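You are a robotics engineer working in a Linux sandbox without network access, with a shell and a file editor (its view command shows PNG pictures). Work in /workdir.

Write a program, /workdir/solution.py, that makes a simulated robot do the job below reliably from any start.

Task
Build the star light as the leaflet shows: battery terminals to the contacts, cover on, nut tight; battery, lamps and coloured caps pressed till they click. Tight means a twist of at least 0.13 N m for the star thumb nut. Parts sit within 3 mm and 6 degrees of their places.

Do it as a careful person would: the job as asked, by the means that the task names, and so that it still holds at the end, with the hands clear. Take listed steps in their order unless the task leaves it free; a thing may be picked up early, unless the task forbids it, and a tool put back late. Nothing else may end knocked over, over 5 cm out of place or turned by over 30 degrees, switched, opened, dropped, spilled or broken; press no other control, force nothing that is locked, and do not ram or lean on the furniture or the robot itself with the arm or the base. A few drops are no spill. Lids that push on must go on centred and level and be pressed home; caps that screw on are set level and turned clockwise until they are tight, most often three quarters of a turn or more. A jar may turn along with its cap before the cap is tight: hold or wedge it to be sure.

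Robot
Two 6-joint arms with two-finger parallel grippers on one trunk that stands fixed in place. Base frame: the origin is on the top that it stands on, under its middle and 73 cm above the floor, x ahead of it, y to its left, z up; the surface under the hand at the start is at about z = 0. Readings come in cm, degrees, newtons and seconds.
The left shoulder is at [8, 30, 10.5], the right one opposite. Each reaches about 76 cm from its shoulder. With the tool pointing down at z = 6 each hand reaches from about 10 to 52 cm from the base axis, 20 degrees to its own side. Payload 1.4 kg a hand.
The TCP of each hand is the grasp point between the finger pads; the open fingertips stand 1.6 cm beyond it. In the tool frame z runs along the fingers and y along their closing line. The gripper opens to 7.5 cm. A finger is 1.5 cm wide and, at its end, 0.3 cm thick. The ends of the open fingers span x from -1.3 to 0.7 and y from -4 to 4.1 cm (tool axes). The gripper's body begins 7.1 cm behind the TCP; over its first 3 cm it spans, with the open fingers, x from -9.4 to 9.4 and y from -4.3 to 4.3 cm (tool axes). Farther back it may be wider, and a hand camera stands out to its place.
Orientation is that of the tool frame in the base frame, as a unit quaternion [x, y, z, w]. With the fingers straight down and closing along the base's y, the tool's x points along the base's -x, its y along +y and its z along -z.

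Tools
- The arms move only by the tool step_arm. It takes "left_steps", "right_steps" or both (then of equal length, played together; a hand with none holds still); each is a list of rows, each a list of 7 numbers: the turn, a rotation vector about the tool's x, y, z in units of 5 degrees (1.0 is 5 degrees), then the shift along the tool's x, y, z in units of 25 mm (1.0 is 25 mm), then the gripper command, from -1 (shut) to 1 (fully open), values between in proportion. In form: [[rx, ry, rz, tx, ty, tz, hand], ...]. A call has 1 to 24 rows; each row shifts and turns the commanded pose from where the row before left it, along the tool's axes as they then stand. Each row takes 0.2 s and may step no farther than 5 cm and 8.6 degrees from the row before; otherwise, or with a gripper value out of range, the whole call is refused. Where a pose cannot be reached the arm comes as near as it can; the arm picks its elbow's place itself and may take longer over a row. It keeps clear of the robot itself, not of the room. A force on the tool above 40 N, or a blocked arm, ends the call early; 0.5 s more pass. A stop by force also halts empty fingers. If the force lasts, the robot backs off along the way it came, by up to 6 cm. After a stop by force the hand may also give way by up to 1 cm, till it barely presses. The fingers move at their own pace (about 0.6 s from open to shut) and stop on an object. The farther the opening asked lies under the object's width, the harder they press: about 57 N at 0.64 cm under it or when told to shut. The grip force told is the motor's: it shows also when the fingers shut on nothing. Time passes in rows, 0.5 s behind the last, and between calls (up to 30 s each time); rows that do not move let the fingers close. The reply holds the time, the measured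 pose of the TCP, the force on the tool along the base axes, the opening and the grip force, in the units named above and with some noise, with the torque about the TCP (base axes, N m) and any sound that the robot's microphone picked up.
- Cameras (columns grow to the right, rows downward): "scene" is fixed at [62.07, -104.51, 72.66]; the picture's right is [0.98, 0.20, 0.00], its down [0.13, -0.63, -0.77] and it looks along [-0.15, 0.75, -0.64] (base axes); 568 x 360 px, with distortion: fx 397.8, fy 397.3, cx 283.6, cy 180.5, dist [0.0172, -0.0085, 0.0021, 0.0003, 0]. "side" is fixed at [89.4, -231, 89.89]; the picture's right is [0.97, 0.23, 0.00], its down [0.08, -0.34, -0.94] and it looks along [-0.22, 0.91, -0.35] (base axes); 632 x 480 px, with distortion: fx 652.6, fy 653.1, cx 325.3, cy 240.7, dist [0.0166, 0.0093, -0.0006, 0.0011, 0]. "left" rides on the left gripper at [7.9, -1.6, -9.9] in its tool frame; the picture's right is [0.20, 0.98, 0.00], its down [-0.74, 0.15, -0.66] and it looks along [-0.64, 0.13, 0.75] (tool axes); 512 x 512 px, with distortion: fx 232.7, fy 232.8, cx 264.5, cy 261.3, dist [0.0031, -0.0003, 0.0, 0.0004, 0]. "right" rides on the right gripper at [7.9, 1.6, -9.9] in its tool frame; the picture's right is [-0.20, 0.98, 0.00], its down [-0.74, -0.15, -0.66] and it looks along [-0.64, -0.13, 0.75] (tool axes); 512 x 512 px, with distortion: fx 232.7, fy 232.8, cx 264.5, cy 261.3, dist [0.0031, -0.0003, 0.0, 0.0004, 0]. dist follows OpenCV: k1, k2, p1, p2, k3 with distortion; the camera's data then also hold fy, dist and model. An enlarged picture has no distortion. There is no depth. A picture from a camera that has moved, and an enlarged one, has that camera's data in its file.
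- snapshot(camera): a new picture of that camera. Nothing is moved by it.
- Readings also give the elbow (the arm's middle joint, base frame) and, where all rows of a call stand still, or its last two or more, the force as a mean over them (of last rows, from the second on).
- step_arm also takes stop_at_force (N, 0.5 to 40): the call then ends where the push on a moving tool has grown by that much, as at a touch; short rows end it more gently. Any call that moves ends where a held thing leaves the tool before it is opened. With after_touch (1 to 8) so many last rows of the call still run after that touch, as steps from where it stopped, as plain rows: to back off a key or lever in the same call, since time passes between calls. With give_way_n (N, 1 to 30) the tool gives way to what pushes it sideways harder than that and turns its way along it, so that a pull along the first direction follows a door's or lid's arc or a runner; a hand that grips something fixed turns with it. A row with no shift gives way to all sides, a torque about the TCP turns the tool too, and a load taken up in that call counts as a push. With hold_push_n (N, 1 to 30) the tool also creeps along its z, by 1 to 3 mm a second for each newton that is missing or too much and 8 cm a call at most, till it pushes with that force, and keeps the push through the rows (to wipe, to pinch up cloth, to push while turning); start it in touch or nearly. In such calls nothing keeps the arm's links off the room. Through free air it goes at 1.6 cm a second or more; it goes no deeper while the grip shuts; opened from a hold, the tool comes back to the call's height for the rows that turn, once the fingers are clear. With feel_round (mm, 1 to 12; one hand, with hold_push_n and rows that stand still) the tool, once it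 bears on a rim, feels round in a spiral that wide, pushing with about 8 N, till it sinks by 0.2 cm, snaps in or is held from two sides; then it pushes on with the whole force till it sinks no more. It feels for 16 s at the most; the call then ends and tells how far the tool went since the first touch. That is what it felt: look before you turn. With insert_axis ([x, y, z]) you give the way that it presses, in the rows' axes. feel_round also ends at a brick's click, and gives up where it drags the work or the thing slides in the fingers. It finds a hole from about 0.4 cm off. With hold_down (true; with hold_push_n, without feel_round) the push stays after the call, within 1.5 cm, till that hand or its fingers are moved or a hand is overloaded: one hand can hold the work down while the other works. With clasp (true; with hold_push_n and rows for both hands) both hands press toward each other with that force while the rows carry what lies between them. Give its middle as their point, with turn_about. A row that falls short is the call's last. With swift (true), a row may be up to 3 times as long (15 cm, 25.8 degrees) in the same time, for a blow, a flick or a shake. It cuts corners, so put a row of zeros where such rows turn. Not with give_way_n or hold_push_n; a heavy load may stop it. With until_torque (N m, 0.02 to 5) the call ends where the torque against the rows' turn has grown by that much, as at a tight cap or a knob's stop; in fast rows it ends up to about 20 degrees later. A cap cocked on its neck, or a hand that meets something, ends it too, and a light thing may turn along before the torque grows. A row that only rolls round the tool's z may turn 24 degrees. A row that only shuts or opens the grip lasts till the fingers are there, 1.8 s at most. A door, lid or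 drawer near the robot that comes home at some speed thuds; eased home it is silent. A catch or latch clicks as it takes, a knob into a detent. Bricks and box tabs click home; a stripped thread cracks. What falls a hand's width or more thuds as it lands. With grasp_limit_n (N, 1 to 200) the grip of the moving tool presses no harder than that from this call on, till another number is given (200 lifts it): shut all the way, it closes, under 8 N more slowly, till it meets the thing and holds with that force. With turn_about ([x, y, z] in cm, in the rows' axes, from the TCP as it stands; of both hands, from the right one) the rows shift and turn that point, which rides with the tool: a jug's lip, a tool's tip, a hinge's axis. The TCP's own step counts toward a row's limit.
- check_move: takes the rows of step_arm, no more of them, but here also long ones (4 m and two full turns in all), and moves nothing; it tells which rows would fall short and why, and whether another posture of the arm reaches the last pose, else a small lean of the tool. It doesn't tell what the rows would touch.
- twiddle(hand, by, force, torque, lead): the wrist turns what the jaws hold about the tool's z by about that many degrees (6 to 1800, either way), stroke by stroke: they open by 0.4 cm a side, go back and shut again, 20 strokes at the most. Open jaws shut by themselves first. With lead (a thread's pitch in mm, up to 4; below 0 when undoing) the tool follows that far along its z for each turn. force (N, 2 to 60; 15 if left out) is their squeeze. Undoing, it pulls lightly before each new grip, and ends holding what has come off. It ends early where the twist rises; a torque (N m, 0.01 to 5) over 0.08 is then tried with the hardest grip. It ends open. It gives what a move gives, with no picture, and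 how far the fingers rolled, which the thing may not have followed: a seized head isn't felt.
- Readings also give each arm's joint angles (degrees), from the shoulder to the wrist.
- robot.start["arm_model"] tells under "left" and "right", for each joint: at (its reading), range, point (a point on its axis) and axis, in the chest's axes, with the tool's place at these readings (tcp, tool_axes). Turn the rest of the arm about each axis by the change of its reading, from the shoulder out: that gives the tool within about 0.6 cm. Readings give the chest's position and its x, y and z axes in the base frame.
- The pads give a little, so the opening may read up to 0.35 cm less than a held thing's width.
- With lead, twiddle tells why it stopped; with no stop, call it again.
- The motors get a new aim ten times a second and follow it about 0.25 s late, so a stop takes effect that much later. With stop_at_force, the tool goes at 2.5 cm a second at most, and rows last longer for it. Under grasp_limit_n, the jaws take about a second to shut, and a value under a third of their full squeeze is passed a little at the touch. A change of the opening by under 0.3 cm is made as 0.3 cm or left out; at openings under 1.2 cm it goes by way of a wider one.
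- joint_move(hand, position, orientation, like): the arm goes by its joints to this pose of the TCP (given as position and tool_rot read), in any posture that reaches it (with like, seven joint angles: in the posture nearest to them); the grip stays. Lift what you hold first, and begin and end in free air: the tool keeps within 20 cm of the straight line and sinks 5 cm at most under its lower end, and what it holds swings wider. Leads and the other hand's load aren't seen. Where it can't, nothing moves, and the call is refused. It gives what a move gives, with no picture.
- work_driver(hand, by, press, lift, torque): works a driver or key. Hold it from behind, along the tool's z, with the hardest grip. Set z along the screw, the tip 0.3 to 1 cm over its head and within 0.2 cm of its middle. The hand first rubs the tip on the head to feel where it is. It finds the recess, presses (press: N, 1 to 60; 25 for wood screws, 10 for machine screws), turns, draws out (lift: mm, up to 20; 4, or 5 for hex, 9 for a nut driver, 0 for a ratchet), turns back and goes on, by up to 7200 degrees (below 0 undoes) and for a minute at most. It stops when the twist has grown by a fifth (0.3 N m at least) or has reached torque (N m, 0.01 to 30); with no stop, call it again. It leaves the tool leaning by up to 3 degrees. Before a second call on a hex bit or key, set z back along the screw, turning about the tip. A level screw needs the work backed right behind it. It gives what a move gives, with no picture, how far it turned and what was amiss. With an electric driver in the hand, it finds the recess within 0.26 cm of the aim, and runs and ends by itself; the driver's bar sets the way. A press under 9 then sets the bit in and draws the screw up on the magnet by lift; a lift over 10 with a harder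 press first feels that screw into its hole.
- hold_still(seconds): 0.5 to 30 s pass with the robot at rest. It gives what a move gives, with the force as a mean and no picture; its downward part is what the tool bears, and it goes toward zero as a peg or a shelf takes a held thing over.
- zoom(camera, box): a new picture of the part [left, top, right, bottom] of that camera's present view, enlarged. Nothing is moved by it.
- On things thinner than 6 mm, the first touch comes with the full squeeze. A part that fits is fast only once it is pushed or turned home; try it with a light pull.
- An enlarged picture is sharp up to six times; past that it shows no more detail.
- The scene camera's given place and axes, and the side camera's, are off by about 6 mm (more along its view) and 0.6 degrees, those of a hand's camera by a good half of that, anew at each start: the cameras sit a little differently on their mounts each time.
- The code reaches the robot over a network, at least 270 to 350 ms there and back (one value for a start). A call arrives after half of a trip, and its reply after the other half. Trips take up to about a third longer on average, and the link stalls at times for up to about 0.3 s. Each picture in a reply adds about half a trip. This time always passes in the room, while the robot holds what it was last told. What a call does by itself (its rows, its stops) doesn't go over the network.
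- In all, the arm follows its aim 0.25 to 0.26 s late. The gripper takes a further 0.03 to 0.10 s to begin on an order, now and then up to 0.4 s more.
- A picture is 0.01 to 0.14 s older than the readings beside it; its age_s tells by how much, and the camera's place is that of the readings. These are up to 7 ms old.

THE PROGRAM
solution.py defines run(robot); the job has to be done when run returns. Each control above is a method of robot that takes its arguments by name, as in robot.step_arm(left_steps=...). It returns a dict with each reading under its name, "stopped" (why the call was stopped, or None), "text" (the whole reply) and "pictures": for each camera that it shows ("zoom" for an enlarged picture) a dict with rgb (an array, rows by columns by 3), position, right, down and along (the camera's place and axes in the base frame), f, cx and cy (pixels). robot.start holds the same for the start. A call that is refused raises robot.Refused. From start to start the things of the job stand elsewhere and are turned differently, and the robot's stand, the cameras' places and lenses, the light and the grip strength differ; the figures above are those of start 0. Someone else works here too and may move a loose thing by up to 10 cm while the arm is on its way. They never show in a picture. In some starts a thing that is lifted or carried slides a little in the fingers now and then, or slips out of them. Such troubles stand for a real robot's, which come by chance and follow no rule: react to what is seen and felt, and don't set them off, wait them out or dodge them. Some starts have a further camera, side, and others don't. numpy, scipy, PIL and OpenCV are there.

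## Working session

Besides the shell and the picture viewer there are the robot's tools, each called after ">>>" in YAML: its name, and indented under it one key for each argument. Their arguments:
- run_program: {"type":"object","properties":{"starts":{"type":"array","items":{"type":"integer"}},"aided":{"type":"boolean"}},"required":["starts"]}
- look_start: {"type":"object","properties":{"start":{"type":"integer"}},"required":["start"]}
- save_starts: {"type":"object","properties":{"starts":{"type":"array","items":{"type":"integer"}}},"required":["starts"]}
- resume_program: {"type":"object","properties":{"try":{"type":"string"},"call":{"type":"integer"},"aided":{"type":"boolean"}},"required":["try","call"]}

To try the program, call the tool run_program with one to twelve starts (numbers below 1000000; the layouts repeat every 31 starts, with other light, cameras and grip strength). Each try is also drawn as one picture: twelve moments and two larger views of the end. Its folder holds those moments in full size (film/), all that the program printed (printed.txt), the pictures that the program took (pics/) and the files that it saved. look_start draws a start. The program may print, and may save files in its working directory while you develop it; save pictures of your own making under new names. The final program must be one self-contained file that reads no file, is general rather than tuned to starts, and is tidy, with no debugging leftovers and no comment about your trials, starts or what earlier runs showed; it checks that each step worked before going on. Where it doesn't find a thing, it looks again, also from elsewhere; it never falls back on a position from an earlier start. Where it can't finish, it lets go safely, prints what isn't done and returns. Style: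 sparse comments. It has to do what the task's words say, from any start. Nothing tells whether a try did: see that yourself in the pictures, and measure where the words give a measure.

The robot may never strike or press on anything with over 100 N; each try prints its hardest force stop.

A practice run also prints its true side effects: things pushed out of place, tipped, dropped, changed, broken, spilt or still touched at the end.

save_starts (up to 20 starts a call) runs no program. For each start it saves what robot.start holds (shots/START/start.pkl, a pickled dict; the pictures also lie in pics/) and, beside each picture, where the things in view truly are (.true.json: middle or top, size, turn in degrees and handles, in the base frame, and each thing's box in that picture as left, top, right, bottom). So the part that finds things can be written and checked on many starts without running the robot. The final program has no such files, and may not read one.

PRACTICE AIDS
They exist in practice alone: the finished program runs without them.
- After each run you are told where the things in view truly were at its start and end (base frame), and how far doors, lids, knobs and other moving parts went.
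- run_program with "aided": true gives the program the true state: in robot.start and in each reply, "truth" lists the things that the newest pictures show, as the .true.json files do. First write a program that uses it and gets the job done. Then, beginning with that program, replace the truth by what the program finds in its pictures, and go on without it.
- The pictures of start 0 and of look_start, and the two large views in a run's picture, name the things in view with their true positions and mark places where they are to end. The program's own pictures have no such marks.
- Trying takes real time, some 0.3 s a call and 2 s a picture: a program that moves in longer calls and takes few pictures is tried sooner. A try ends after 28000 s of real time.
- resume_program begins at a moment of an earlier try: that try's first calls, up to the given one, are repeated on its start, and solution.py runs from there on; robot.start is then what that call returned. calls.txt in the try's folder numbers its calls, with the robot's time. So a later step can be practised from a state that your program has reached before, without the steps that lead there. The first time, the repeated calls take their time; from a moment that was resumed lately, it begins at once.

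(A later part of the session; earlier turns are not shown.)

```bash
cd /workdir; wc -l src/*; ls runs | tail -15; cat src/f_parts.py
```

```text
   145 src/a_geometry.py
   143 src/b_models.py
   296 src/c_vision.py
    87 src/d_space.py
   235 src/e_arm.py
   244 src/f_parts.py
   134 src/g_bench.py
    62 src/h_plan.py
   102 src/i_find.py
   240 src/j_handle.py
   268 src/k_fit.py
   120 src/l_job.py
  2076 total
045_start183
045_start184
045_start185
046_start219
046_start223
046_start224
046_start228
046_start231
046_start232
046_start233
046_start234
046_start237
046_start241
046_start244
046_start247
# ------------------------------------------------------------------- parts

# A way to lie: the part's turn, the turnings-over it then needs, and the lean from which it still falls to lie so.
Rest = namedtuple("Rest", "axis angle turns lean", defaults=(0, 0))


class Kind:
    """A sort of part: shape, main colours, ways to lie, the force to hold it with and points to pinch it at."""

    def __init__(self, name, solids, colours, rests, squeeze, spine=(0 * Z,), is_round=True):
        self.name, self.shape, self.colours, self.is_round = name, Body(solids), colours, is_round
        self.rests, self.squeeze, self.spine = [Rest(*rest) for rest in rests], squeeze, np.array(spine)
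        self.spins = pose(rot(Z, np.arange(0, 360, 10))) if is_round else np.eye(4)[None]
        self.skin = np.vstack([skin(solid.points, 0.5) for solid in solids])
        self.radius = norm(self.shape.points).max()
        self.grips, self.widths, self.grip_costs = np.zeros((0, 4, 4)), np.zeros(0), np.zeros(0)

    def add_grips(self, closings, depths, heights=(None,), cost=0.0):
        """Tool poses, in the part's frame, that close along a direction.

        The pads meet it `depth` beyond the TCP, at a height on its z or else where it is widest.
        """
        for closing, (i, height), (j, depth) in itertools.product(closings, enumerate(heights), enumerate(depths)):
            extent = self.shape.points @ closing
            touched = [self.shape.points[np.abs(extent - end) < 0.02].mean(0) for end in (extent.min(), extent.max())]
            middle = np.mean(touched, 0) if height is None else height * Z
            angles = np.r_[0:360:15, 130, 140, 220, 230] if cost == 0 else np.r_[0:360:15]
            angles = angles[:1] if self.is_round and abs(closing[2]) > 0.99 else angles
            frame = swing(Y, closing) if closing[1] > -0.99 else rot(Z, 180)
            self.grips = np.vstack([self.grips, pose(frame @ rot(Y, angles), middle) @ shift(z=-depth)])
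            self.widths = np.r_[self.widths, np.full(len(angles), np.ptp(extent))]
            self.grip_costs = np.r_[self.grip_costs, np.full(len(angles), cost + 0.4 * i + 0.8 * j)]
        return self

    def add_places(self, points, tip, hover, entry, inside):
        """Its places on the star and the point of it that leads.

        Then heights over a place: to line up at, where it may first meet a rim, and under which it has gone in.
        """
        self.places, self.tip = [shift(*point) for point in points], np.array(tip, float)
        self.hover, self.entry, self.inside = hover, entry, inside
        return self

    def lying(self, R, xy, ground):
        """The pose in which the part, turned so, comes to bear on the ground."""
        points = self.skin @ R.T + (*xy, 0)
        return pose(R, (*xy, (lookup(ground, points) - points[:, 2]).max()))

    def yaws(self, rest, step):
        return [0] if self.is_round and rest.angle % 180 == 0 else range(0, 360, step)

    def layings(self, xy, ground, step):
        """Ways to lay it down, the best first: a cost, the pose to let go in and the pose it comes to rest in."""
        ways = [(12 * rest.turns + (3 + abs(lean) / 15) * (lean != 0), rest, lean)
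                for rest in self.rests for lean in {0, rest.lean / 2, -rest.lean / 2, rest.lean, -rest.lean}]
        for cost, rest, lean in sorted(ways, key=lambda way: way[0]):
            for yaw in self.yaws(rest._replace(angle=rest.angle + lean), step):
                yield cost, *(self.lying(rot(Z, yaw) @ rot(rest.axis, rest.angle + a), xy, ground) for a in (lean, 0))

    def tools(self, P, grips):
        """Tool poses for some grips on the part at the pose P: a row for each, a round part spun about its axis."""
        level = np.arctan2(P[2, 1], P[2, 0]) / DEG if self.is_round and abs(P[2, 2]) < 0.97 else 0.0
        return P @ pose(rot(Z, level)) @ self.spins @ grips[:, None]

    def faces(self, closing):
        """For closing directions in the part's frame, the nearest ones along which pads lie flat on it."""
        if self.is_round:
            return np.stack([unit(closing * (1, 1, 0)), np.where(closing < 0, -1, 1) * Z], -2)
        return np.where(closing < 0, -1, 1)[..., None] * np.eye(3)

    def width(self, closing):
        return np.ptp(closing @ self.shape.points.T, axis=-1)

    def settled(self, in_hand, width):
        """The part's pose in the tool's frame once the fingers have closed to this width and turned it to suit."""
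        faces = self.faces(in_hand[1, :3])
        face = faces[np.argmin(np.abs(self.width(faces) - 0.1 - width) + angle_between(faces, in_hand[1, :3]) / 60)]
        if abs(self.width(face) - 0.1 - width) > 0.25:
            return in_hand
        return pose(swing(in_hand[:3, :3] @ face, Y) @ in_hand[:3, :3], in_hand[:3, 3])


def askew(directions, axes, angle):
    return [rot(axis, sign * angle) @ d for d in directions for axis in axes for sign in (1, -1)]


LAMP = (Kind("lamp", lamp_solids(), [COLLAR, CREAM], [(Y, 90), (Y, 0, 0.5)], 32)
        .add_grips([Y], [1.15, 1.35], [0.1]).add_grips([Z, -Z], [1.1, 1.3], cost=4)
        .add_grips(askew([Y], [X], 15), [1.15], [0], 4)
        .add_places([(*polar(SOCKET_RING, a), SOCKET_TOP + 0.51) for a in SOCKETS.values()], -1.4 * Z, 2.2, 1.1, 0.7))
NUT = (Kind("nut", nut_solids(), [BRASS, (245, 230, 125), (140, 100, 30)], [(Y, 0, 0, 40), (Y, 90, 1)], 25)
       .add_grips([Y], [1.15, 1.4]).add_grips([Z, -Z], [0.8], cost=3)
       .add_places([(STUD_X, 0, FLOOR + 3.0)], -0.7 * Z, 2.1, 1.0, 0.7))
BATTERY = (Kind("battery", battery_solids(), [NAVY, (100, 145, 190)],
                [(X, 0, 0, 44), (X, 90, 1, 20), (X, -90, 1, 20), (X, 180, 2)], 35, np.outer((0, -1, 1.4), X), False)
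           .add_grips([Y, -Y], [1.75, 1.9], [0]).add_grips([X, -X, Z, -Z], [1.2], cost=2)
           .add_places([(-0.93, 0, FLOOR + 0.86)], -0.8 * Z, 1.7, 0.6, 0.33))
COVER = (Kind("cover", cover_solids(), [TEAL], [(X, 0, 0, 50), (X, 90, 1), (X, -90, 1)], 25, np.outer((0, -2, 2), X),
              False)
         .add_grips([Y, -Y], [1.3, 1.8]).add_grips([Z, -Z], [0.5], cost=2)
         .add_places([(0, 0, FLOOR + 1.15)], (STUD_X, 0, 1), 3.7, 1.1, 0.45))
CAPS = {name: Kind(f"{name} cap", cap_solids(colour), [colour], [(Y, 90, 0, 30), (Y, 0), (Y, 180, 1), (Y, 147, 9)], 20,
                   np.outer((-0.4, 0.7, -1.2, -1.9), Z))
        .add_grips([Y], [0.5, 1.1], [0.1, -0.7, -1.4]).add_grips([Z, -Z], [-0.4], cost=5)
        .add_grips(askew([Y], [X], 15), [0.7], [-0.4], 4)
        .add_places([(*polar(SOCKET_RING, SOCKETS[name]), FLOOR + 2.26)], -2.2 * Z, 3.8, 1.3, 0.8)
        for name, colour in CAP_COLOURS.items()}


class Part:
    def __init__(self, kind):
        self.kind, self.body, self.in_hand, self.last_seen = kind, None, None, None
        self.place, self.fitted, self.searched = None, False, False
        self.failures, self.tries, self.times_laid, self.times_drawn, self.bad_grips = 0, 0, 0, 0, []

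    def put(self, T):
        flip = rot(X, 180 * (self.kind is NUT and T[2, 2] < 0))
        self.body, self.last_seen, self.searched = self.kind.shape.at(T @ pose(flip)), T[:3, 3], False


def terrain(ground, xy, radius):
    """The usual height under a disc, and the way downhill if there is a step in it."""
    a = np.arange(40) * 2.4
    around = radius * np.sqrt(np.arange(40) / 39)[:, None] * np.c_[np.cos(a), np.sin(a)]
    heights = lookup(ground, xy + around)
    downhill = unit(np.r_[(heights.mean() - heights) @ around, 0]) if np.ptp(heights) > 0.3 else None
    return float(np.median(heights)), downhill


def is_level(ground, kind, T):
    return terrain(ground, T[:2, 3], kind.radius)[1] is None


def mouth(cap, view, others):
    """How clearly the inner rim shows, by which a cap's open end differs from its dome."""
    places, normals, contrast, origin = outline(cap, view, others, 3)
    if not (inner := origin[:, 0] == 1).any():
        return 0.0
    response = edge_response(view, view.project(places[inner]), normals[inner], contrast[inner], 3, 1)
    return inner.mean() * max(nearest_edges(response, 3)[1].mean() - 0.2, 0)


def rated(fit, kind, views, others):
    body = kind.shape.at(fit.T)
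    agreement = np.mean([likeness(body, view, others)[1] for view in views] or 0)
    support = crispness(body, views[0], others) ** 2 if kind is LAMP and views else fit.support
    fit.kind, fit.merit = kind, (support * agreement) ** 0.5
    if kind in CAPS.values() and views:
        fit.merit += mouth(body, views[0], others)
    return fit


def refit(kind, T, views, others, ground, reaches=(12, 6, 4, 3), spread=0.5, turn=12.0, scale=22, height=0.04):
    """Fits a part that lies on the ground near the pose T."""
    views = [crop for view in views if (crop := view.crop(T[:3, 3], 2 * kind.radius + 5, scale))]
    height, lean = (height, 0.7) if is_level(ground, kind, T) else (0.2, min(turn, 10.0))
    fit = Fit(kind.shape.at(T), views, others, [spread, spread, height, lean, lean, turn],
              reaches=reaches, slack=0.06, step=4, shaded=kind is LAMP)
    return rated(fit, kind, views, others)


def identify(kind, view, point, others, ground):
    """The best of all ways in which a part may lie where the view shows its middle, or a lamp's dome."""
    scale, pixel, fits = 31 / kind.radius ** 0.8, view.project(point), []
    level, downhill = terrain(ground, point[:2], kind.radius + 0.3)
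    leans = [np.eye(3)] if downhill is None else rot(np.cross(Z, downhill), np.array([0, 20, 48]))
    spots = (0 * Z, 0.9 * Z) if kind is LAMP else (0 * Z,)
    for rest, lean, spot in itertools.product(kind.rests, leans, spots):
        for yaw in kind.yaws(rest, 30):
            R = lean @ rot(Z, yaw) @ rot(rest.axis, rest.angle)
            low, seen = level - (kind.skin @ R[2]).min(), R @ spot
            T = kind.lying(R, (view.onto(pixel, low + seen[2])[0] - seen)[:2], ground)
            beside_wall = T[2, 3] > low + 1.5
            T[:3, 3] = view.onto(pixel, (low if beside_wall else min(T[2, 3], low + 0.5)) + seen[2])[0] - seen
            fits.append(refit(kind, T, [view], others, ground, (20, 10, 5, 3), 0.25 * kind.radius + 0.2, 15, scale))
    fits.sort(key=lambda fit: -fit.merit)
    return max((refit(kind, fit.T, [view], others, ground, (10, 5, 4, 3), 0.2, 6, 1.5 * scale) for fit in fits[:6]),
               key=lambda fit: fit.merit)


def between_fingers(kind, start, view, others):
    """Fits a held part near the pose `start`; a big slip is believed only where it shows clearly."""
    pads = view.hand[0].T @ pose(rot(Y, -36), PADS)

    def fitted(T, reaches, sigma, scale):
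        crop = view.crop(T[:3, 3], 2 * kind.radius + 4, scale / kind.radius ** 0.7)
        fit = Fit(kind.shape.at(T), [crop], others, sigma, pads, reaches, step=4, shaded=kind is LAMP)
        return rated(fit, kind, [crop], others)

    firm = np.array([0.25, 0.06, 0.04 * kind.radius ** 0.5, 0.6, 1, 0.6])
    fit = fitted(start, (20, 10, 6, 4, 3), firm, 50)
    log('in hand', kind.name, round(fit.merit, 2), round(fit.support, 2), fit.move, 'at', (inv(view.hand[0].T) @ fit.T)[:3, 3])  #DBG
    if fit.merit < 0.6 and kind is not LAMP:
        turns = [pads @ pose(rot(axis, angle)) @ inv(pads) @ start for axis in (X, Y, Z) for angle in (-25, 25)]
        slipped = max((fitted(T, (24, 12, 6, 4, 3), [0.5, 0.1, 0.3, 7, 15, 7], 35) for T in [start] + turns),
                      key=lambda fit: fit.merit)
        slipped = fitted(slipped.T, (6, 4, 3), 2 * firm, 50)
        log('   or', round(slipped.merit, 2), round(slipped.support, 2), untwist(inv(pads) @ slipped.T @ inv(start) @ pads))  #DBG
        fit = slipped if slipped.merit > max(fit.merit + 0.17, 0.45) else fit
    if kind in CAPS.values():
        over = fitted(fit.T @ pose(rot(X, 180), -0.8 * Z), (16, 8, 4, 3), [0.5, 0.1, 0.5, 7, 10, 7], 35)
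        log('   over', round(over.merit, 2))  #DBG
        fit = over if over.merit > max(fit.merit + 0.04, 0.6) else fit
    return fit


def candidates(view, kinds, others, ground):
    """Patches of the parts' colours that nothing known accounts for: kind and place, likeliest first."""
    coarse = grid(*(np.arange(1.5, n, 4) for n in view.size[::-1])).T[:, ::-1]
    expected = cast([KEEP_OUT] + others + view.hand, view.T[:3, 3], view.rays(coarse))[1]

    def where(*colours):
        mask = np.any([(expected == colour).all(1) for colour in colours], 0).reshape(-1, (view.size[0] + 2) // 4)
        return cv2.resize(mask.astype(np.uint8), tuple(view.size), interpolation=cv2.INTER_NEAREST)

    def grown(mask):
        return cv2.dilate(mask, np.ones((7, 7))).astype(bool)

    smooth = cv2.GaussianBlur(view.rgb, (0, 0), 1)
    tones, table, found = tone(smooth), where(MAT, WOOD, WHITE, GREY, SLATE) & ~grown(where(GOLD)), []
    as_ground = np.min([misfit(tones, colour, 0.7, 1.2) for colour in (MAT, WOOD, (165, 135, 85), BLACK, WHITE)], 0)
    for kind in kinds:
        off = np.min([misfit(tones, colour, 0.85, 1.3) for colour in kind.colours], 0)
        if kind is LAMP:
            palest = smooth.min(-1)
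            pale = cv2.morphologyEx(palest, cv2.MORPH_TOPHAT, np.ones((31, 31)))
            beside_dark = cv2.erode(smooth[..., 0], np.ones((21, 21))) < 175
            mask = (pale > 25) & (palest > 140) & (off < 0.04) & beside_dark & ~grown(where(WHITE, GREY))
            yellow = (smooth[..., 0] + smooth[..., 1]) / 2 - smooth[..., 2]
            on_star = where(WHITE, GREY).astype(bool)
            if on_star.any():
                mask |= on_star & (yellow > np.median(yellow[on_star]) + 16) & (off < 0.04)
            off = 0.1 - pale / 1000
        else:
            mask = off < np.minimum(as_ground, 0.08)
        mask = cv2.morphologyEx(mask.astype(np.uint8) & table, cv2.MORPH_OPEN, np.ones((3, 3)))
        count, labels, stats, middles = cv2.connectedComponentsWithStats(mask)
        for k in range(1, count):
            point = view.onto(middles[k], BOARD_TOP + kind.radius / 2)[0]
            size = np.log(stats[k, cv2.CC_STAT_AREA] / view.scale(point) ** 2 / (1.3 * kind.radius ** 2))
            longest = stats[k, 2:4].max() / view.scale(point)
            if size > -1.8 and longest < 4 * kind.radius and view.scale(point) > 3.5 and lookup(ground, point) < 5:
                found.append((abs(size) + 30 * off[labels == k].mean() + 3 * (kind is LAMP), kind, point))
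    return [entry[1:] for entry in sorted(found, key=lambda entry: entry[0])]
```

View /workdir/m.png

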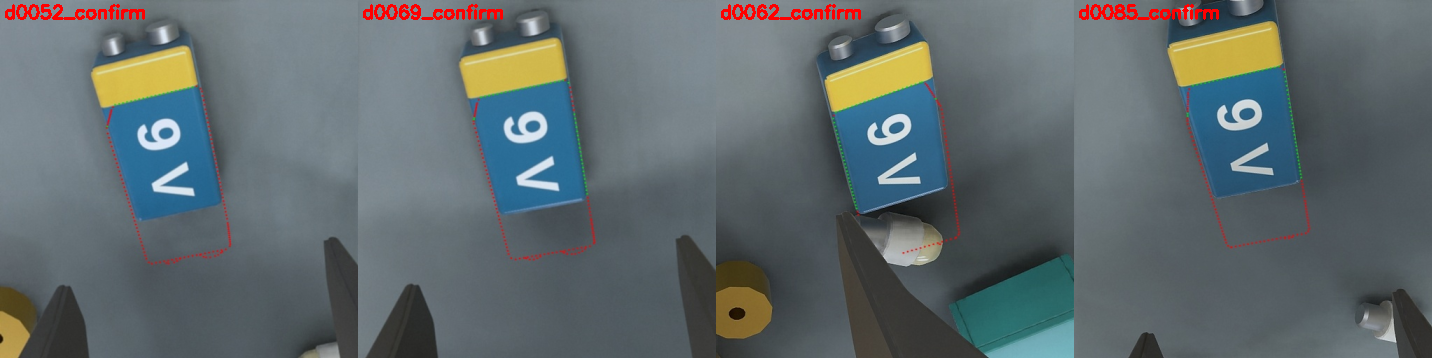

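```bash
cd /workdir; cat src/i_find.py src/j_handle.py
```

```text
# ----------------------------------------------------------- finding parts

SPOTS = np.c_[grid(np.arange(-52, 55, 3), np.arange(-33, 24, 3)).T, np.ones(36 * 19)]
SURE = 0.36


class Finder(Bench):
    """Keeps track of where the loose parts lie."""

    def loose(self):
        return [part for part in self.parts if part.body and part.place is None and part is not self.held]

    def missing(self):
        return [part for part in self.parts if not part.body and part is not self.held]

    def close_up(self, kind, point):
        return self.arm.zoom(point, 2 * kind.radius + 5)

    def confirm(self, part):
        """Takes a close look at a part where it was last seen; forgets it if it is gone.

        From a flat angle the look can't follow a big move, but shows how wrong the arm is about the table's height.
        """
        kind, others, T = part.kind, self.scenery(part), part.body.T
        view = self.close_up(kind, part.body.p)
        flat, scale = view.steepness(part.body.p) < 0.6, 40 / kind.radius ** 0.8
        stayed = refit(kind, T, [view], others, self.ground, (16, 8, 4, 3), 0.2, 2.5, scale, 0.25 if flat else 0.04)
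        moved = stayed if stayed.merit > 0.75 else identify(kind, view, part.body.p, others, self.ground)
        fit, part.body = moved if moved.merit > max(stayed.merit + 0.08, SURE - 0.04) else stayed, None
        log('confirm', kind.name, round(stayed.merit, 2), round(moved.merit, 2), untwist(inv(T) @ fit.T), fit.T[:3, 3], fit.T[2, :3]); dump(view, 'confirm', [kind.shape.at(fit.T)], others, start=T, kind=kind.name)  #DBG
        jumped = norm(fit.T[:3, 3] - T[:3, 3]) > 1.2 or angle_between(fit.T[:3, 2], T[:3, 2]) > 25
        if fit.merit < 0.22 or flat and jumped and fit is not stayed:
            return False
        seen = refit(kind, fit.T, [view], others, self.ground, (6, 4, 3), 0.1, 2, 1.4 * scale).T
        self.sag = seen[2, 3] - T[2, 3] if flat and fit is stayed else 0.0
        part.put(shift(z=-self.sag) @ seen)
        return True

    def examine(self, view, focus=None):
        """Checks the known parts against a picture, and looks closely at what may be a missing or moved one."""
        seen = []
        for part in self.loose():
            others = self.scenery(part)
            near = view.scale(part.body.p) > 5.5 and view.steepness(part.body.p) > 0.4
            if near and likeness(part.body, view, others)[0] > 0.75:
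                fit = refit(part.kind, part.body.T, [view], others, self.ground, (10, 5, 3), 0.3, 8, 14)
                if fit.merit > SURE - 0.06 and norm(fit.T[:3, 3] - part.body.p) < 0.7 or self.confirm(part):
                    seen.append(part)
        found, tried = candidates(view, {part.kind for part in self.parts}, self.scenery(), self.ground), []
        for kind, point in found:
            wanted = any(part.kind is kind for part in self.missing()) or focus is not None and norm(point - focus) < 9
            known = any(norm((point - part.body.p)[:2]) < part.kind.radius for part in self.parts if part.body)
            if not wanted or known or view.steepness(point) < 0.4 or any(norm(point - other) < 1 for other in tried):
                continue
            if identify(kind, view, point, self.scenery(), self.ground).merit < 0.2:
                continue
            tried.append(point)
            close = self.close_up(kind, point)
            fit = max((identify(rival, close, place, self.scenery(), self.ground) for rival, place in found
                       if norm(place - point) < 2.5), key=lambda fit: fit.merit)
            unseen = [part for part in self.missing() + self.loose() if part.kind is fit.kind and part not in seen]
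            log('cand', kind.name, point, fit.kind.name, round(fit.merit, 2), len(unseen))  #DBG
            doubt = 0.025 * sum(norm((point - spot)[:2]) < 1.5 for spot in self.empty_spots)
            if unseen and fit.merit > SURE + doubt + 0.05 * (fit.kind is not LAMP):
                part = min(unseen, key=lambda part: norm(part.body.p - point) if part.body else 0)
                if not part.body or fit.merit > 0.55:
                    part.put(fit.T)
                    seen.append(part)
                    dump(close, 'found', [part.body], self.scenery(part))  #DBG

    def survey(self, enough, looks=16):
        """Looks round, from ever new places, until `enough` holds."""
        arm, times = self.arm, np.zeros(len(SPOTS))
        if self.lookouts is None:
            targets = [np.array([x, y, 1]) for x in (-34, -22, 0, 22, 36) for y in (-16, -4, 8, 16)]
            self.lookouts = np.vstack([self.viewpoints(target, (22, 27, 33), 42) for target in targets])
        choices = self.lookouts[::len(self.lookouts) // 1500 + 1]
        sight = np.clip((self.in_sight(choices, SPOTS) - 5) / 2, 0, 1)
        steep = unit(apply(arm.tool(choices), arm.mount[:3, 3])[:, None] - SPOTS)[..., 2]
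        sight *= np.clip((steep - 0.45) / 0.35, 0, 1)
        for _ in range(looks):
            if enough():
                return
            worth = sum(self.whereabouts(part) for part in self.missing()) * 0.25 ** times
            k = np.argmax(sight @ worth / (150 + effort(choices, arm.q)))
            self.travel(arm.tool(choices[k]))
            view = arm.snapshot()
            if self.star is STAR:
                self.calibration.add(view, self.bodies())
            log('survey', choices[k], [p.kind.name for p in self.missing()])  #DBG
            self.examine(view)
            times += sight[k]
            sight[effort(choices, choices[k]) < 20] = 0

    @staticmethod
    def whereabouts(part):
        """How likely a missing part is to lie at each spot: first of all near where it was last seen."""
        off_mat = norm(np.maximum(np.abs(SPOTS[:, :2] - (0, 1)) - (34, 16), 0))
        weight = np.where(np.abs(SPOTS[:, 0]) > 15, 1, 0.15) / (1 + (off_mat / 8) ** 3)
        if part.last_seen is not None:
            weight = 0.4 * part.searched * weight + 1 / (1 + (norm((SPOTS - part.last_seen)[:, :2]) / 9) ** 4)
        return weight / weight.sum()
# ---------------------------------------------------------- handling parts

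SHORT, EMPTY = shift(z=0.3), 0.7


class Handler(Finder):
    """Takes parts up, turns them over and sets them down."""

    def final_grips(self, kind):
        """The grips in which a part can be fitted."""
        down = kind.grips[:, 2, 2]
        return (kind.grip_costs < 1.9) & (down < (-0.999 if kind in (BATTERY, COVER, NUT) else -0.5))

    def free_places(self, kind):
        return [place for place in kind.places if not any(part.place is place for part in self.parts)]

    def goal(self, place):
        """A pose just short of a place: the fingers have to be free that far."""
        return SHORT @ self.star.T @ place

    def grips_at(self, kind, P, space, wanted=True, dislike=None):
        return Choice(self.arm, space, kind.tools(P, kind.grips), kind.widths, wanted, dislike)

    def cost_to_fit(self, kind, space):
        return np.min([self.grips_at(kind, self.goal(place), space, self.final_grips(kind)).cost
                       for place in self.free_places(kind)], 0)

    def stages(self, part, space):
        """Free places to set a part down on, the roomiest first."""
        spots = np.array(STAGES, float)
        level = lookup(self.ground, spots)
        room = [sum(space.room(np.r_[spot, z][None], radius) > -0.2 for radius in (2.6, 3.6, 5, 7))
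                for spot, z in zip(spots, level)]
        way = norm(spots - part.last_seen[:2])
        order = np.argsort(way / 20 + np.arange(len(spots)) / 10 + (level < 0.5) - room)
        return [spots[k] for k in order if room[k] >= 2]

    def onward(self, kind, P, space, direct):
        """What it costs to fit a part that has been laid down at the pose P."""
        return min((self.grips_at(kind, P, space, np.isfinite(direct)).cost + kind.grip_costs + direct).min(), 15)

    def plan(self, part, space, chosen=None):
        """The best grip on a part; one that was chosen before is not given up lightly."""
        arm, kind, P = self.arm, part.kind, part.body.T

        def dislike(q):
            failed = sum(4 * (effort(q, bad) < 22) for bad in part.bad_grips)
            if chosen is None:
                return failed + effort(q, arm.q) / 100
            return failed + np.minimum(effort(q, arm.joints(chosen, True)) / 5, 4)

        here, direct = self.grips_at(kind, P, space, True, dislike), self.cost_to_fit(kind, space)
        bare, detour, regrip = Space(self.ground, []), np.full(len(direct), np.inf), np.inf
        for price, release, laid in kind.layings(STAGES[-1], self.ground, 90):
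            price += 6 + 3 * part.times_laid
            if price > (here.cost + kind.grip_costs + np.minimum(direct, detour)).min():
                break
            price += self.onward(kind, laid, bare, direct)
            there = self.grips_at(kind, SHORT @ release, bare, np.isfinite(here.cost))
            detour, regrip = np.minimum(detour, price + np.minimum(there.cost, 10) / 2), min(regrip, price)
        k, grip = here.best(kind.grip_costs + np.minimum(direct, detour))
        if grip.cost > regrip + 10 and not here.cost.min() < 6:
            odd = odd_grip(arm, space, kind, P, self.azimuth(P[:3, 3]), dislike)
            if odd.cost + regrip < grip.cost:
                return odd._replace(cost=odd.cost + regrip)
        return grip._replace(direct=direct[k] <= detour[k])

    def above(self, T, height):
        return self.arm.tool(self.arm.raised(T, height, way_up(T))[-1])

    def lower(self, T, point, heights=(2.2, 1.1, 0.5), within=0.07):
        """Comes down on a pose in steps, each of which corrects what the soft joints left."""
        arm, up = self.arm, way_up(T)
        for height in heights:
            if arm.aim(self.above(T, height), point, stop_at_force=15):
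                return False
            log('  lower', height, arm.miss(T, point), untwist(inv(T) @ arm.T)[3:], arm.reading('ft_force'))  #DBG
        for _ in range(3):
            if norm(np.cross(arm.miss(T, point), up)) < within:
                break
            arm.aim(self.above(T, heights[-1]), point, stop_at_force=15)
            log('  lower+', arm.miss(T, point), untwist(inv(T) @ arm.T)[3:])  #DBG
        return True

    def lift(self, height):
        T = self.arm.T
        return self.arm.follow(self.arm.raised(T, height, way_up(T)), 2)

    def pick(self, part, grip):
        """Looks at a part again from just above it and takes it up; tells whether it can be fitted in that grip."""
        arm, kind, change = self.arm, part.kind, np.full(6, np.inf)
        try:
            for _ in range(5):
                arm.opening = min(grip.opening + 1.5, FULL_OPEN)
                if norm(change[:3]) > 1.5 or norm(change[3:]) > 15:
                    self.travel(self.above(grip.T, max(6.8 - grip.T[2, 3] - 1.6 * grip.T[2, 2], 4)))
                if norm(change[:3]) < 2 and norm(change[3:]) < 45:
                    break
                before, grip = grip, self.reconsider(part, grip)
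                change = untwist(inv(before.T) @ grip.T)
                log('plan', kind.name, round(grip.cost, 1), 'open', round(grip.opening, 2), 'width', round(grip.width, 2), grip.direct, 'tool z', grip.T[:3, 2], 'y', grip.T[:3, 1], change)  #DBG
            else:
                raise Trouble(f"no settled grip on the {kind.name}")
            self.grasp(part, grip, shift(z=self.sag), kind.squeeze, deep=kind is LAMP and not grip.direct)
        except Trouble:
            part.bad_grips.append(arm.joints(grip.T, True))
            raise
        part.body, part.bad_grips = None, []
        self.lift(4)
        return grip.direct

    def reconsider(self, part, grip):
        """The grip to take after a new look at the part and its neighbours."""
        last = part.body.p
        self.examine(self.arm.snapshot(), last)
        if not part.body or not self.confirm(part):
            raise Trouble(f"the {part.kind.name} has moved")
        if np.isfinite((new := self.plan(part, self.space(part), grip.T)).cost):
            return new
        if norm(part.body.p - last) > 0.5:
            raise Trouble(f"no grip on the {part.kind.name}")
        return grip._replace(T=shift(*(part.body.p - last)) @ grip.T)

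    def grasp(self, part, grip, error, squeeze, deep=False):
        """Comes down round a part from just above it and closes the fingers; `error` is what the last look showed.

        For a deep grip the fingertips feel for the ground, close in, and feel for it again.
        """
        arm, kind, T, P = self.arm, part.kind, error @ grip.T, error @ part.body.T
        arm.opening = grip.opening
        for _ in range(3 if self.lower(T, PADS) else 0):
            if arm.aim(T, PADS, stop_at_force=12) or arm.miss(T, PADS)[2] < 0.12:
                break
        log('  at grip', arm.miss(T, PADS), untwist(inv(T) @ arm.T)[3:], arm.reading('ft_force'))  #DBG
        if arm.miss(T, PADS)[2] > 0.4:
            raise Trouble(f"the fingers did not get down to the {kind.name}")
        if deep:
            arm.push(3)
            log('  deep', arm.miss(T, PADS), arm.reading('ft_force'))  #DBG
            if grip.opening > grip.width + 0.8:
                arm.set_opening(grip.width + 0.4)
                arm.push(3)
                log('  deep', arm.miss(T, PADS), arm.reading('ft_force'))  #DBG
            P = shift(z=on_fingers(arm.T, BLADE, grip.width)[:, 2].min() - 0.15 - apply(P, kind.skin)[:, 2].min()) @ P
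        arm.set_opening(0, grasp_limit_n=squeeze)
        part.in_hand = kind.settled(inv(arm.T) @ P, arm.width)
        part.in_hand[1, 3] = (inv(T) @ P)[1, 3]
        log('  closed', arm.width, round(grip.width, 2), arm.reading('grasp_force'), arm.miss(T, PADS))  #DBG
        if arm.width < EMPTY and part.place is None:
            self.empty_spots.append(part.body.p)
            part.body = None
        if not 1.0 < arm.width < grip.width + 0.5:
            raise Trouble(f"the {kind.name} was not gripped")
        self.held, part.tries = part, 0

    def draw_nearer(self, part):
        """Lays the side of a finger on the far end of a part that lies too far off, and pulls it towards the arm."""
        arm, azimuth = self.arm, self.azimuth(part.body.p)
        outwards, arm.opening = rot(Z, azimuth) @ X, 0
        R = wrist_turns(azimuth, (67, 70, 73, 76), (0, -10, 10), (90, -90))
        part.times_drawn += 1

        def touches():
            axis, points = part.body.T[:3, 2] * (1, 1, 0), part.body.points @ part.body.T[:3, :3].T
            away = unit(axis * (axis @ outwards)) if abs(axis @ outwards) > 0.6 else outwards
            top = points[points[:, 2] > points[:, 2].max() - 0.1]
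            end = part.body.p + (top @ away).max() * away + (top[:, 2].max() + 0.8) * Z
            return np.vstack([pose(R, end + beyond * outwards - R @ TIPS) for beyond in (1.8, 1.2, 0.6, 0)]), away

        q = arm.joints(touches()[0])
        if not (free := self.clear(q, self.space(part), 0.6) & (arm.leeway(q) > 2)).any():
            return
        self.travel(shift(z=3) @ touches()[0][free.argmax()])
        if self.confirm(part):
            T, away = touches()
            T = shift(z=self.sag) @ T[free.argmax()]
            for height in (1.5, 0):
                arm.aim(shift(z=height) @ T, TIPS, stop_at_force=15)
                log('  over', arm.miss(T, TIPS), arm.reading('ft_force'), arm.q, free.argmax())  #DBG
            arm.push(3)
            log('  touch', arm.miss(T, TIPS), arm.reading('ft_force'), arm.q)  #DBG
            arm.push(3, 10, -4.8 * away)
            log('  drawn', arm.miss(T, TIPS), arm.reading('ft_force'), arm.q)  #DBG
            arm.go(shift(z=4) @ arm.T)
            part.body = None

    def check_grip(self):
        if self.arm.width < EMPTY:
            raise Trouble(f"the {self.held.kind.name} slipped out")

    def look_in_hand(self):
        self.check_grip()
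        part = self.held
        view = self.close_up(part.kind, apply(self.arm.T, part.in_hand[:3, 3]))
        tool = view.hand[0].T
        fit = between_fingers(part.kind, tool @ part.in_hand, view, self.scenery())
        dump(view, 'hand', [part.kind.shape.at(fit.T)], self.scenery(), start=tool @ part.in_hand, kind=part.kind.name)  #DBG
        if fit.support > 0.22:
            part.in_hand = inv(tool) @ fit.T

    def holding_at(self, P, space, dislike=None):
        """The best way to hold the held part at the pose P."""
        T = self.held.kind.tools(P, inv(self.held.in_hand)[None])
        return Choice(self.arm, space, T, np.array([self.arm.width]), True, dislike).best()[1]

    def set_down(self):
        """Lays the held part where the next grip on it is a good one."""
        self.check_grip()
        arm, part, space = self.arm, self.held, self.space()
        kind, direct, least, best = part.kind, self.cost_to_fit(part.kind, space), np.inf, None
        for rank, spot in enumerate(self.stages(part, space)[:6]):
            as_held = [kind.lying(rot(Z, yaw) @ rot(X, 180) @ part.in_hand[:3, :3], spot, self.ground)
                       for yaw in range(0, 360, 40)]
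            anyhow = ((45 + 10 * drop, shift(z=drop) @ P, P) for drop in (0, 0.6) for P in as_held)
            for price, release, P in itertools.chain(kind.layings(spot, self.ground, 20), anyhow):
                if price >= least:
                    break
                grip = self.holding_at(SHORT @ release, space)
                cost = price + rank / 2 + grip.cost
                if cost < least and (cost := cost + self.onward(kind, P, space, direct)) < least:
                    least, best = cost, (grip, P)
            if least < 7 + 3 * rank:
                break
        if not best:
            raise Trouble(f"no place to set the {kind.name} down")
        grip, P = best
        log('set down', kind.name, round(least, 1), P[:3, 3], P[2, :3], grip.T[:3, 2], (grip.T @ part.in_hand)[2, :3])  #DBG
        T = inv(SHORT) @ grip.T
        self.travel(self.above(T, 2.5))
        self.lower(T, part.in_hand[:3, 3], (1.0,), 0.5)
        arm.aim(T, part.in_hand[:3, 3], stop_at_force=8)
        self.check_grip()
        part.put(P)
        part.times_laid += 1
        self.let_go(grip.opening)

    def let_go(self, opening):
        self.arm.set_opening(min(opening, FULL_OPEN))
        self.held = None
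        self.lift(4.5)
```

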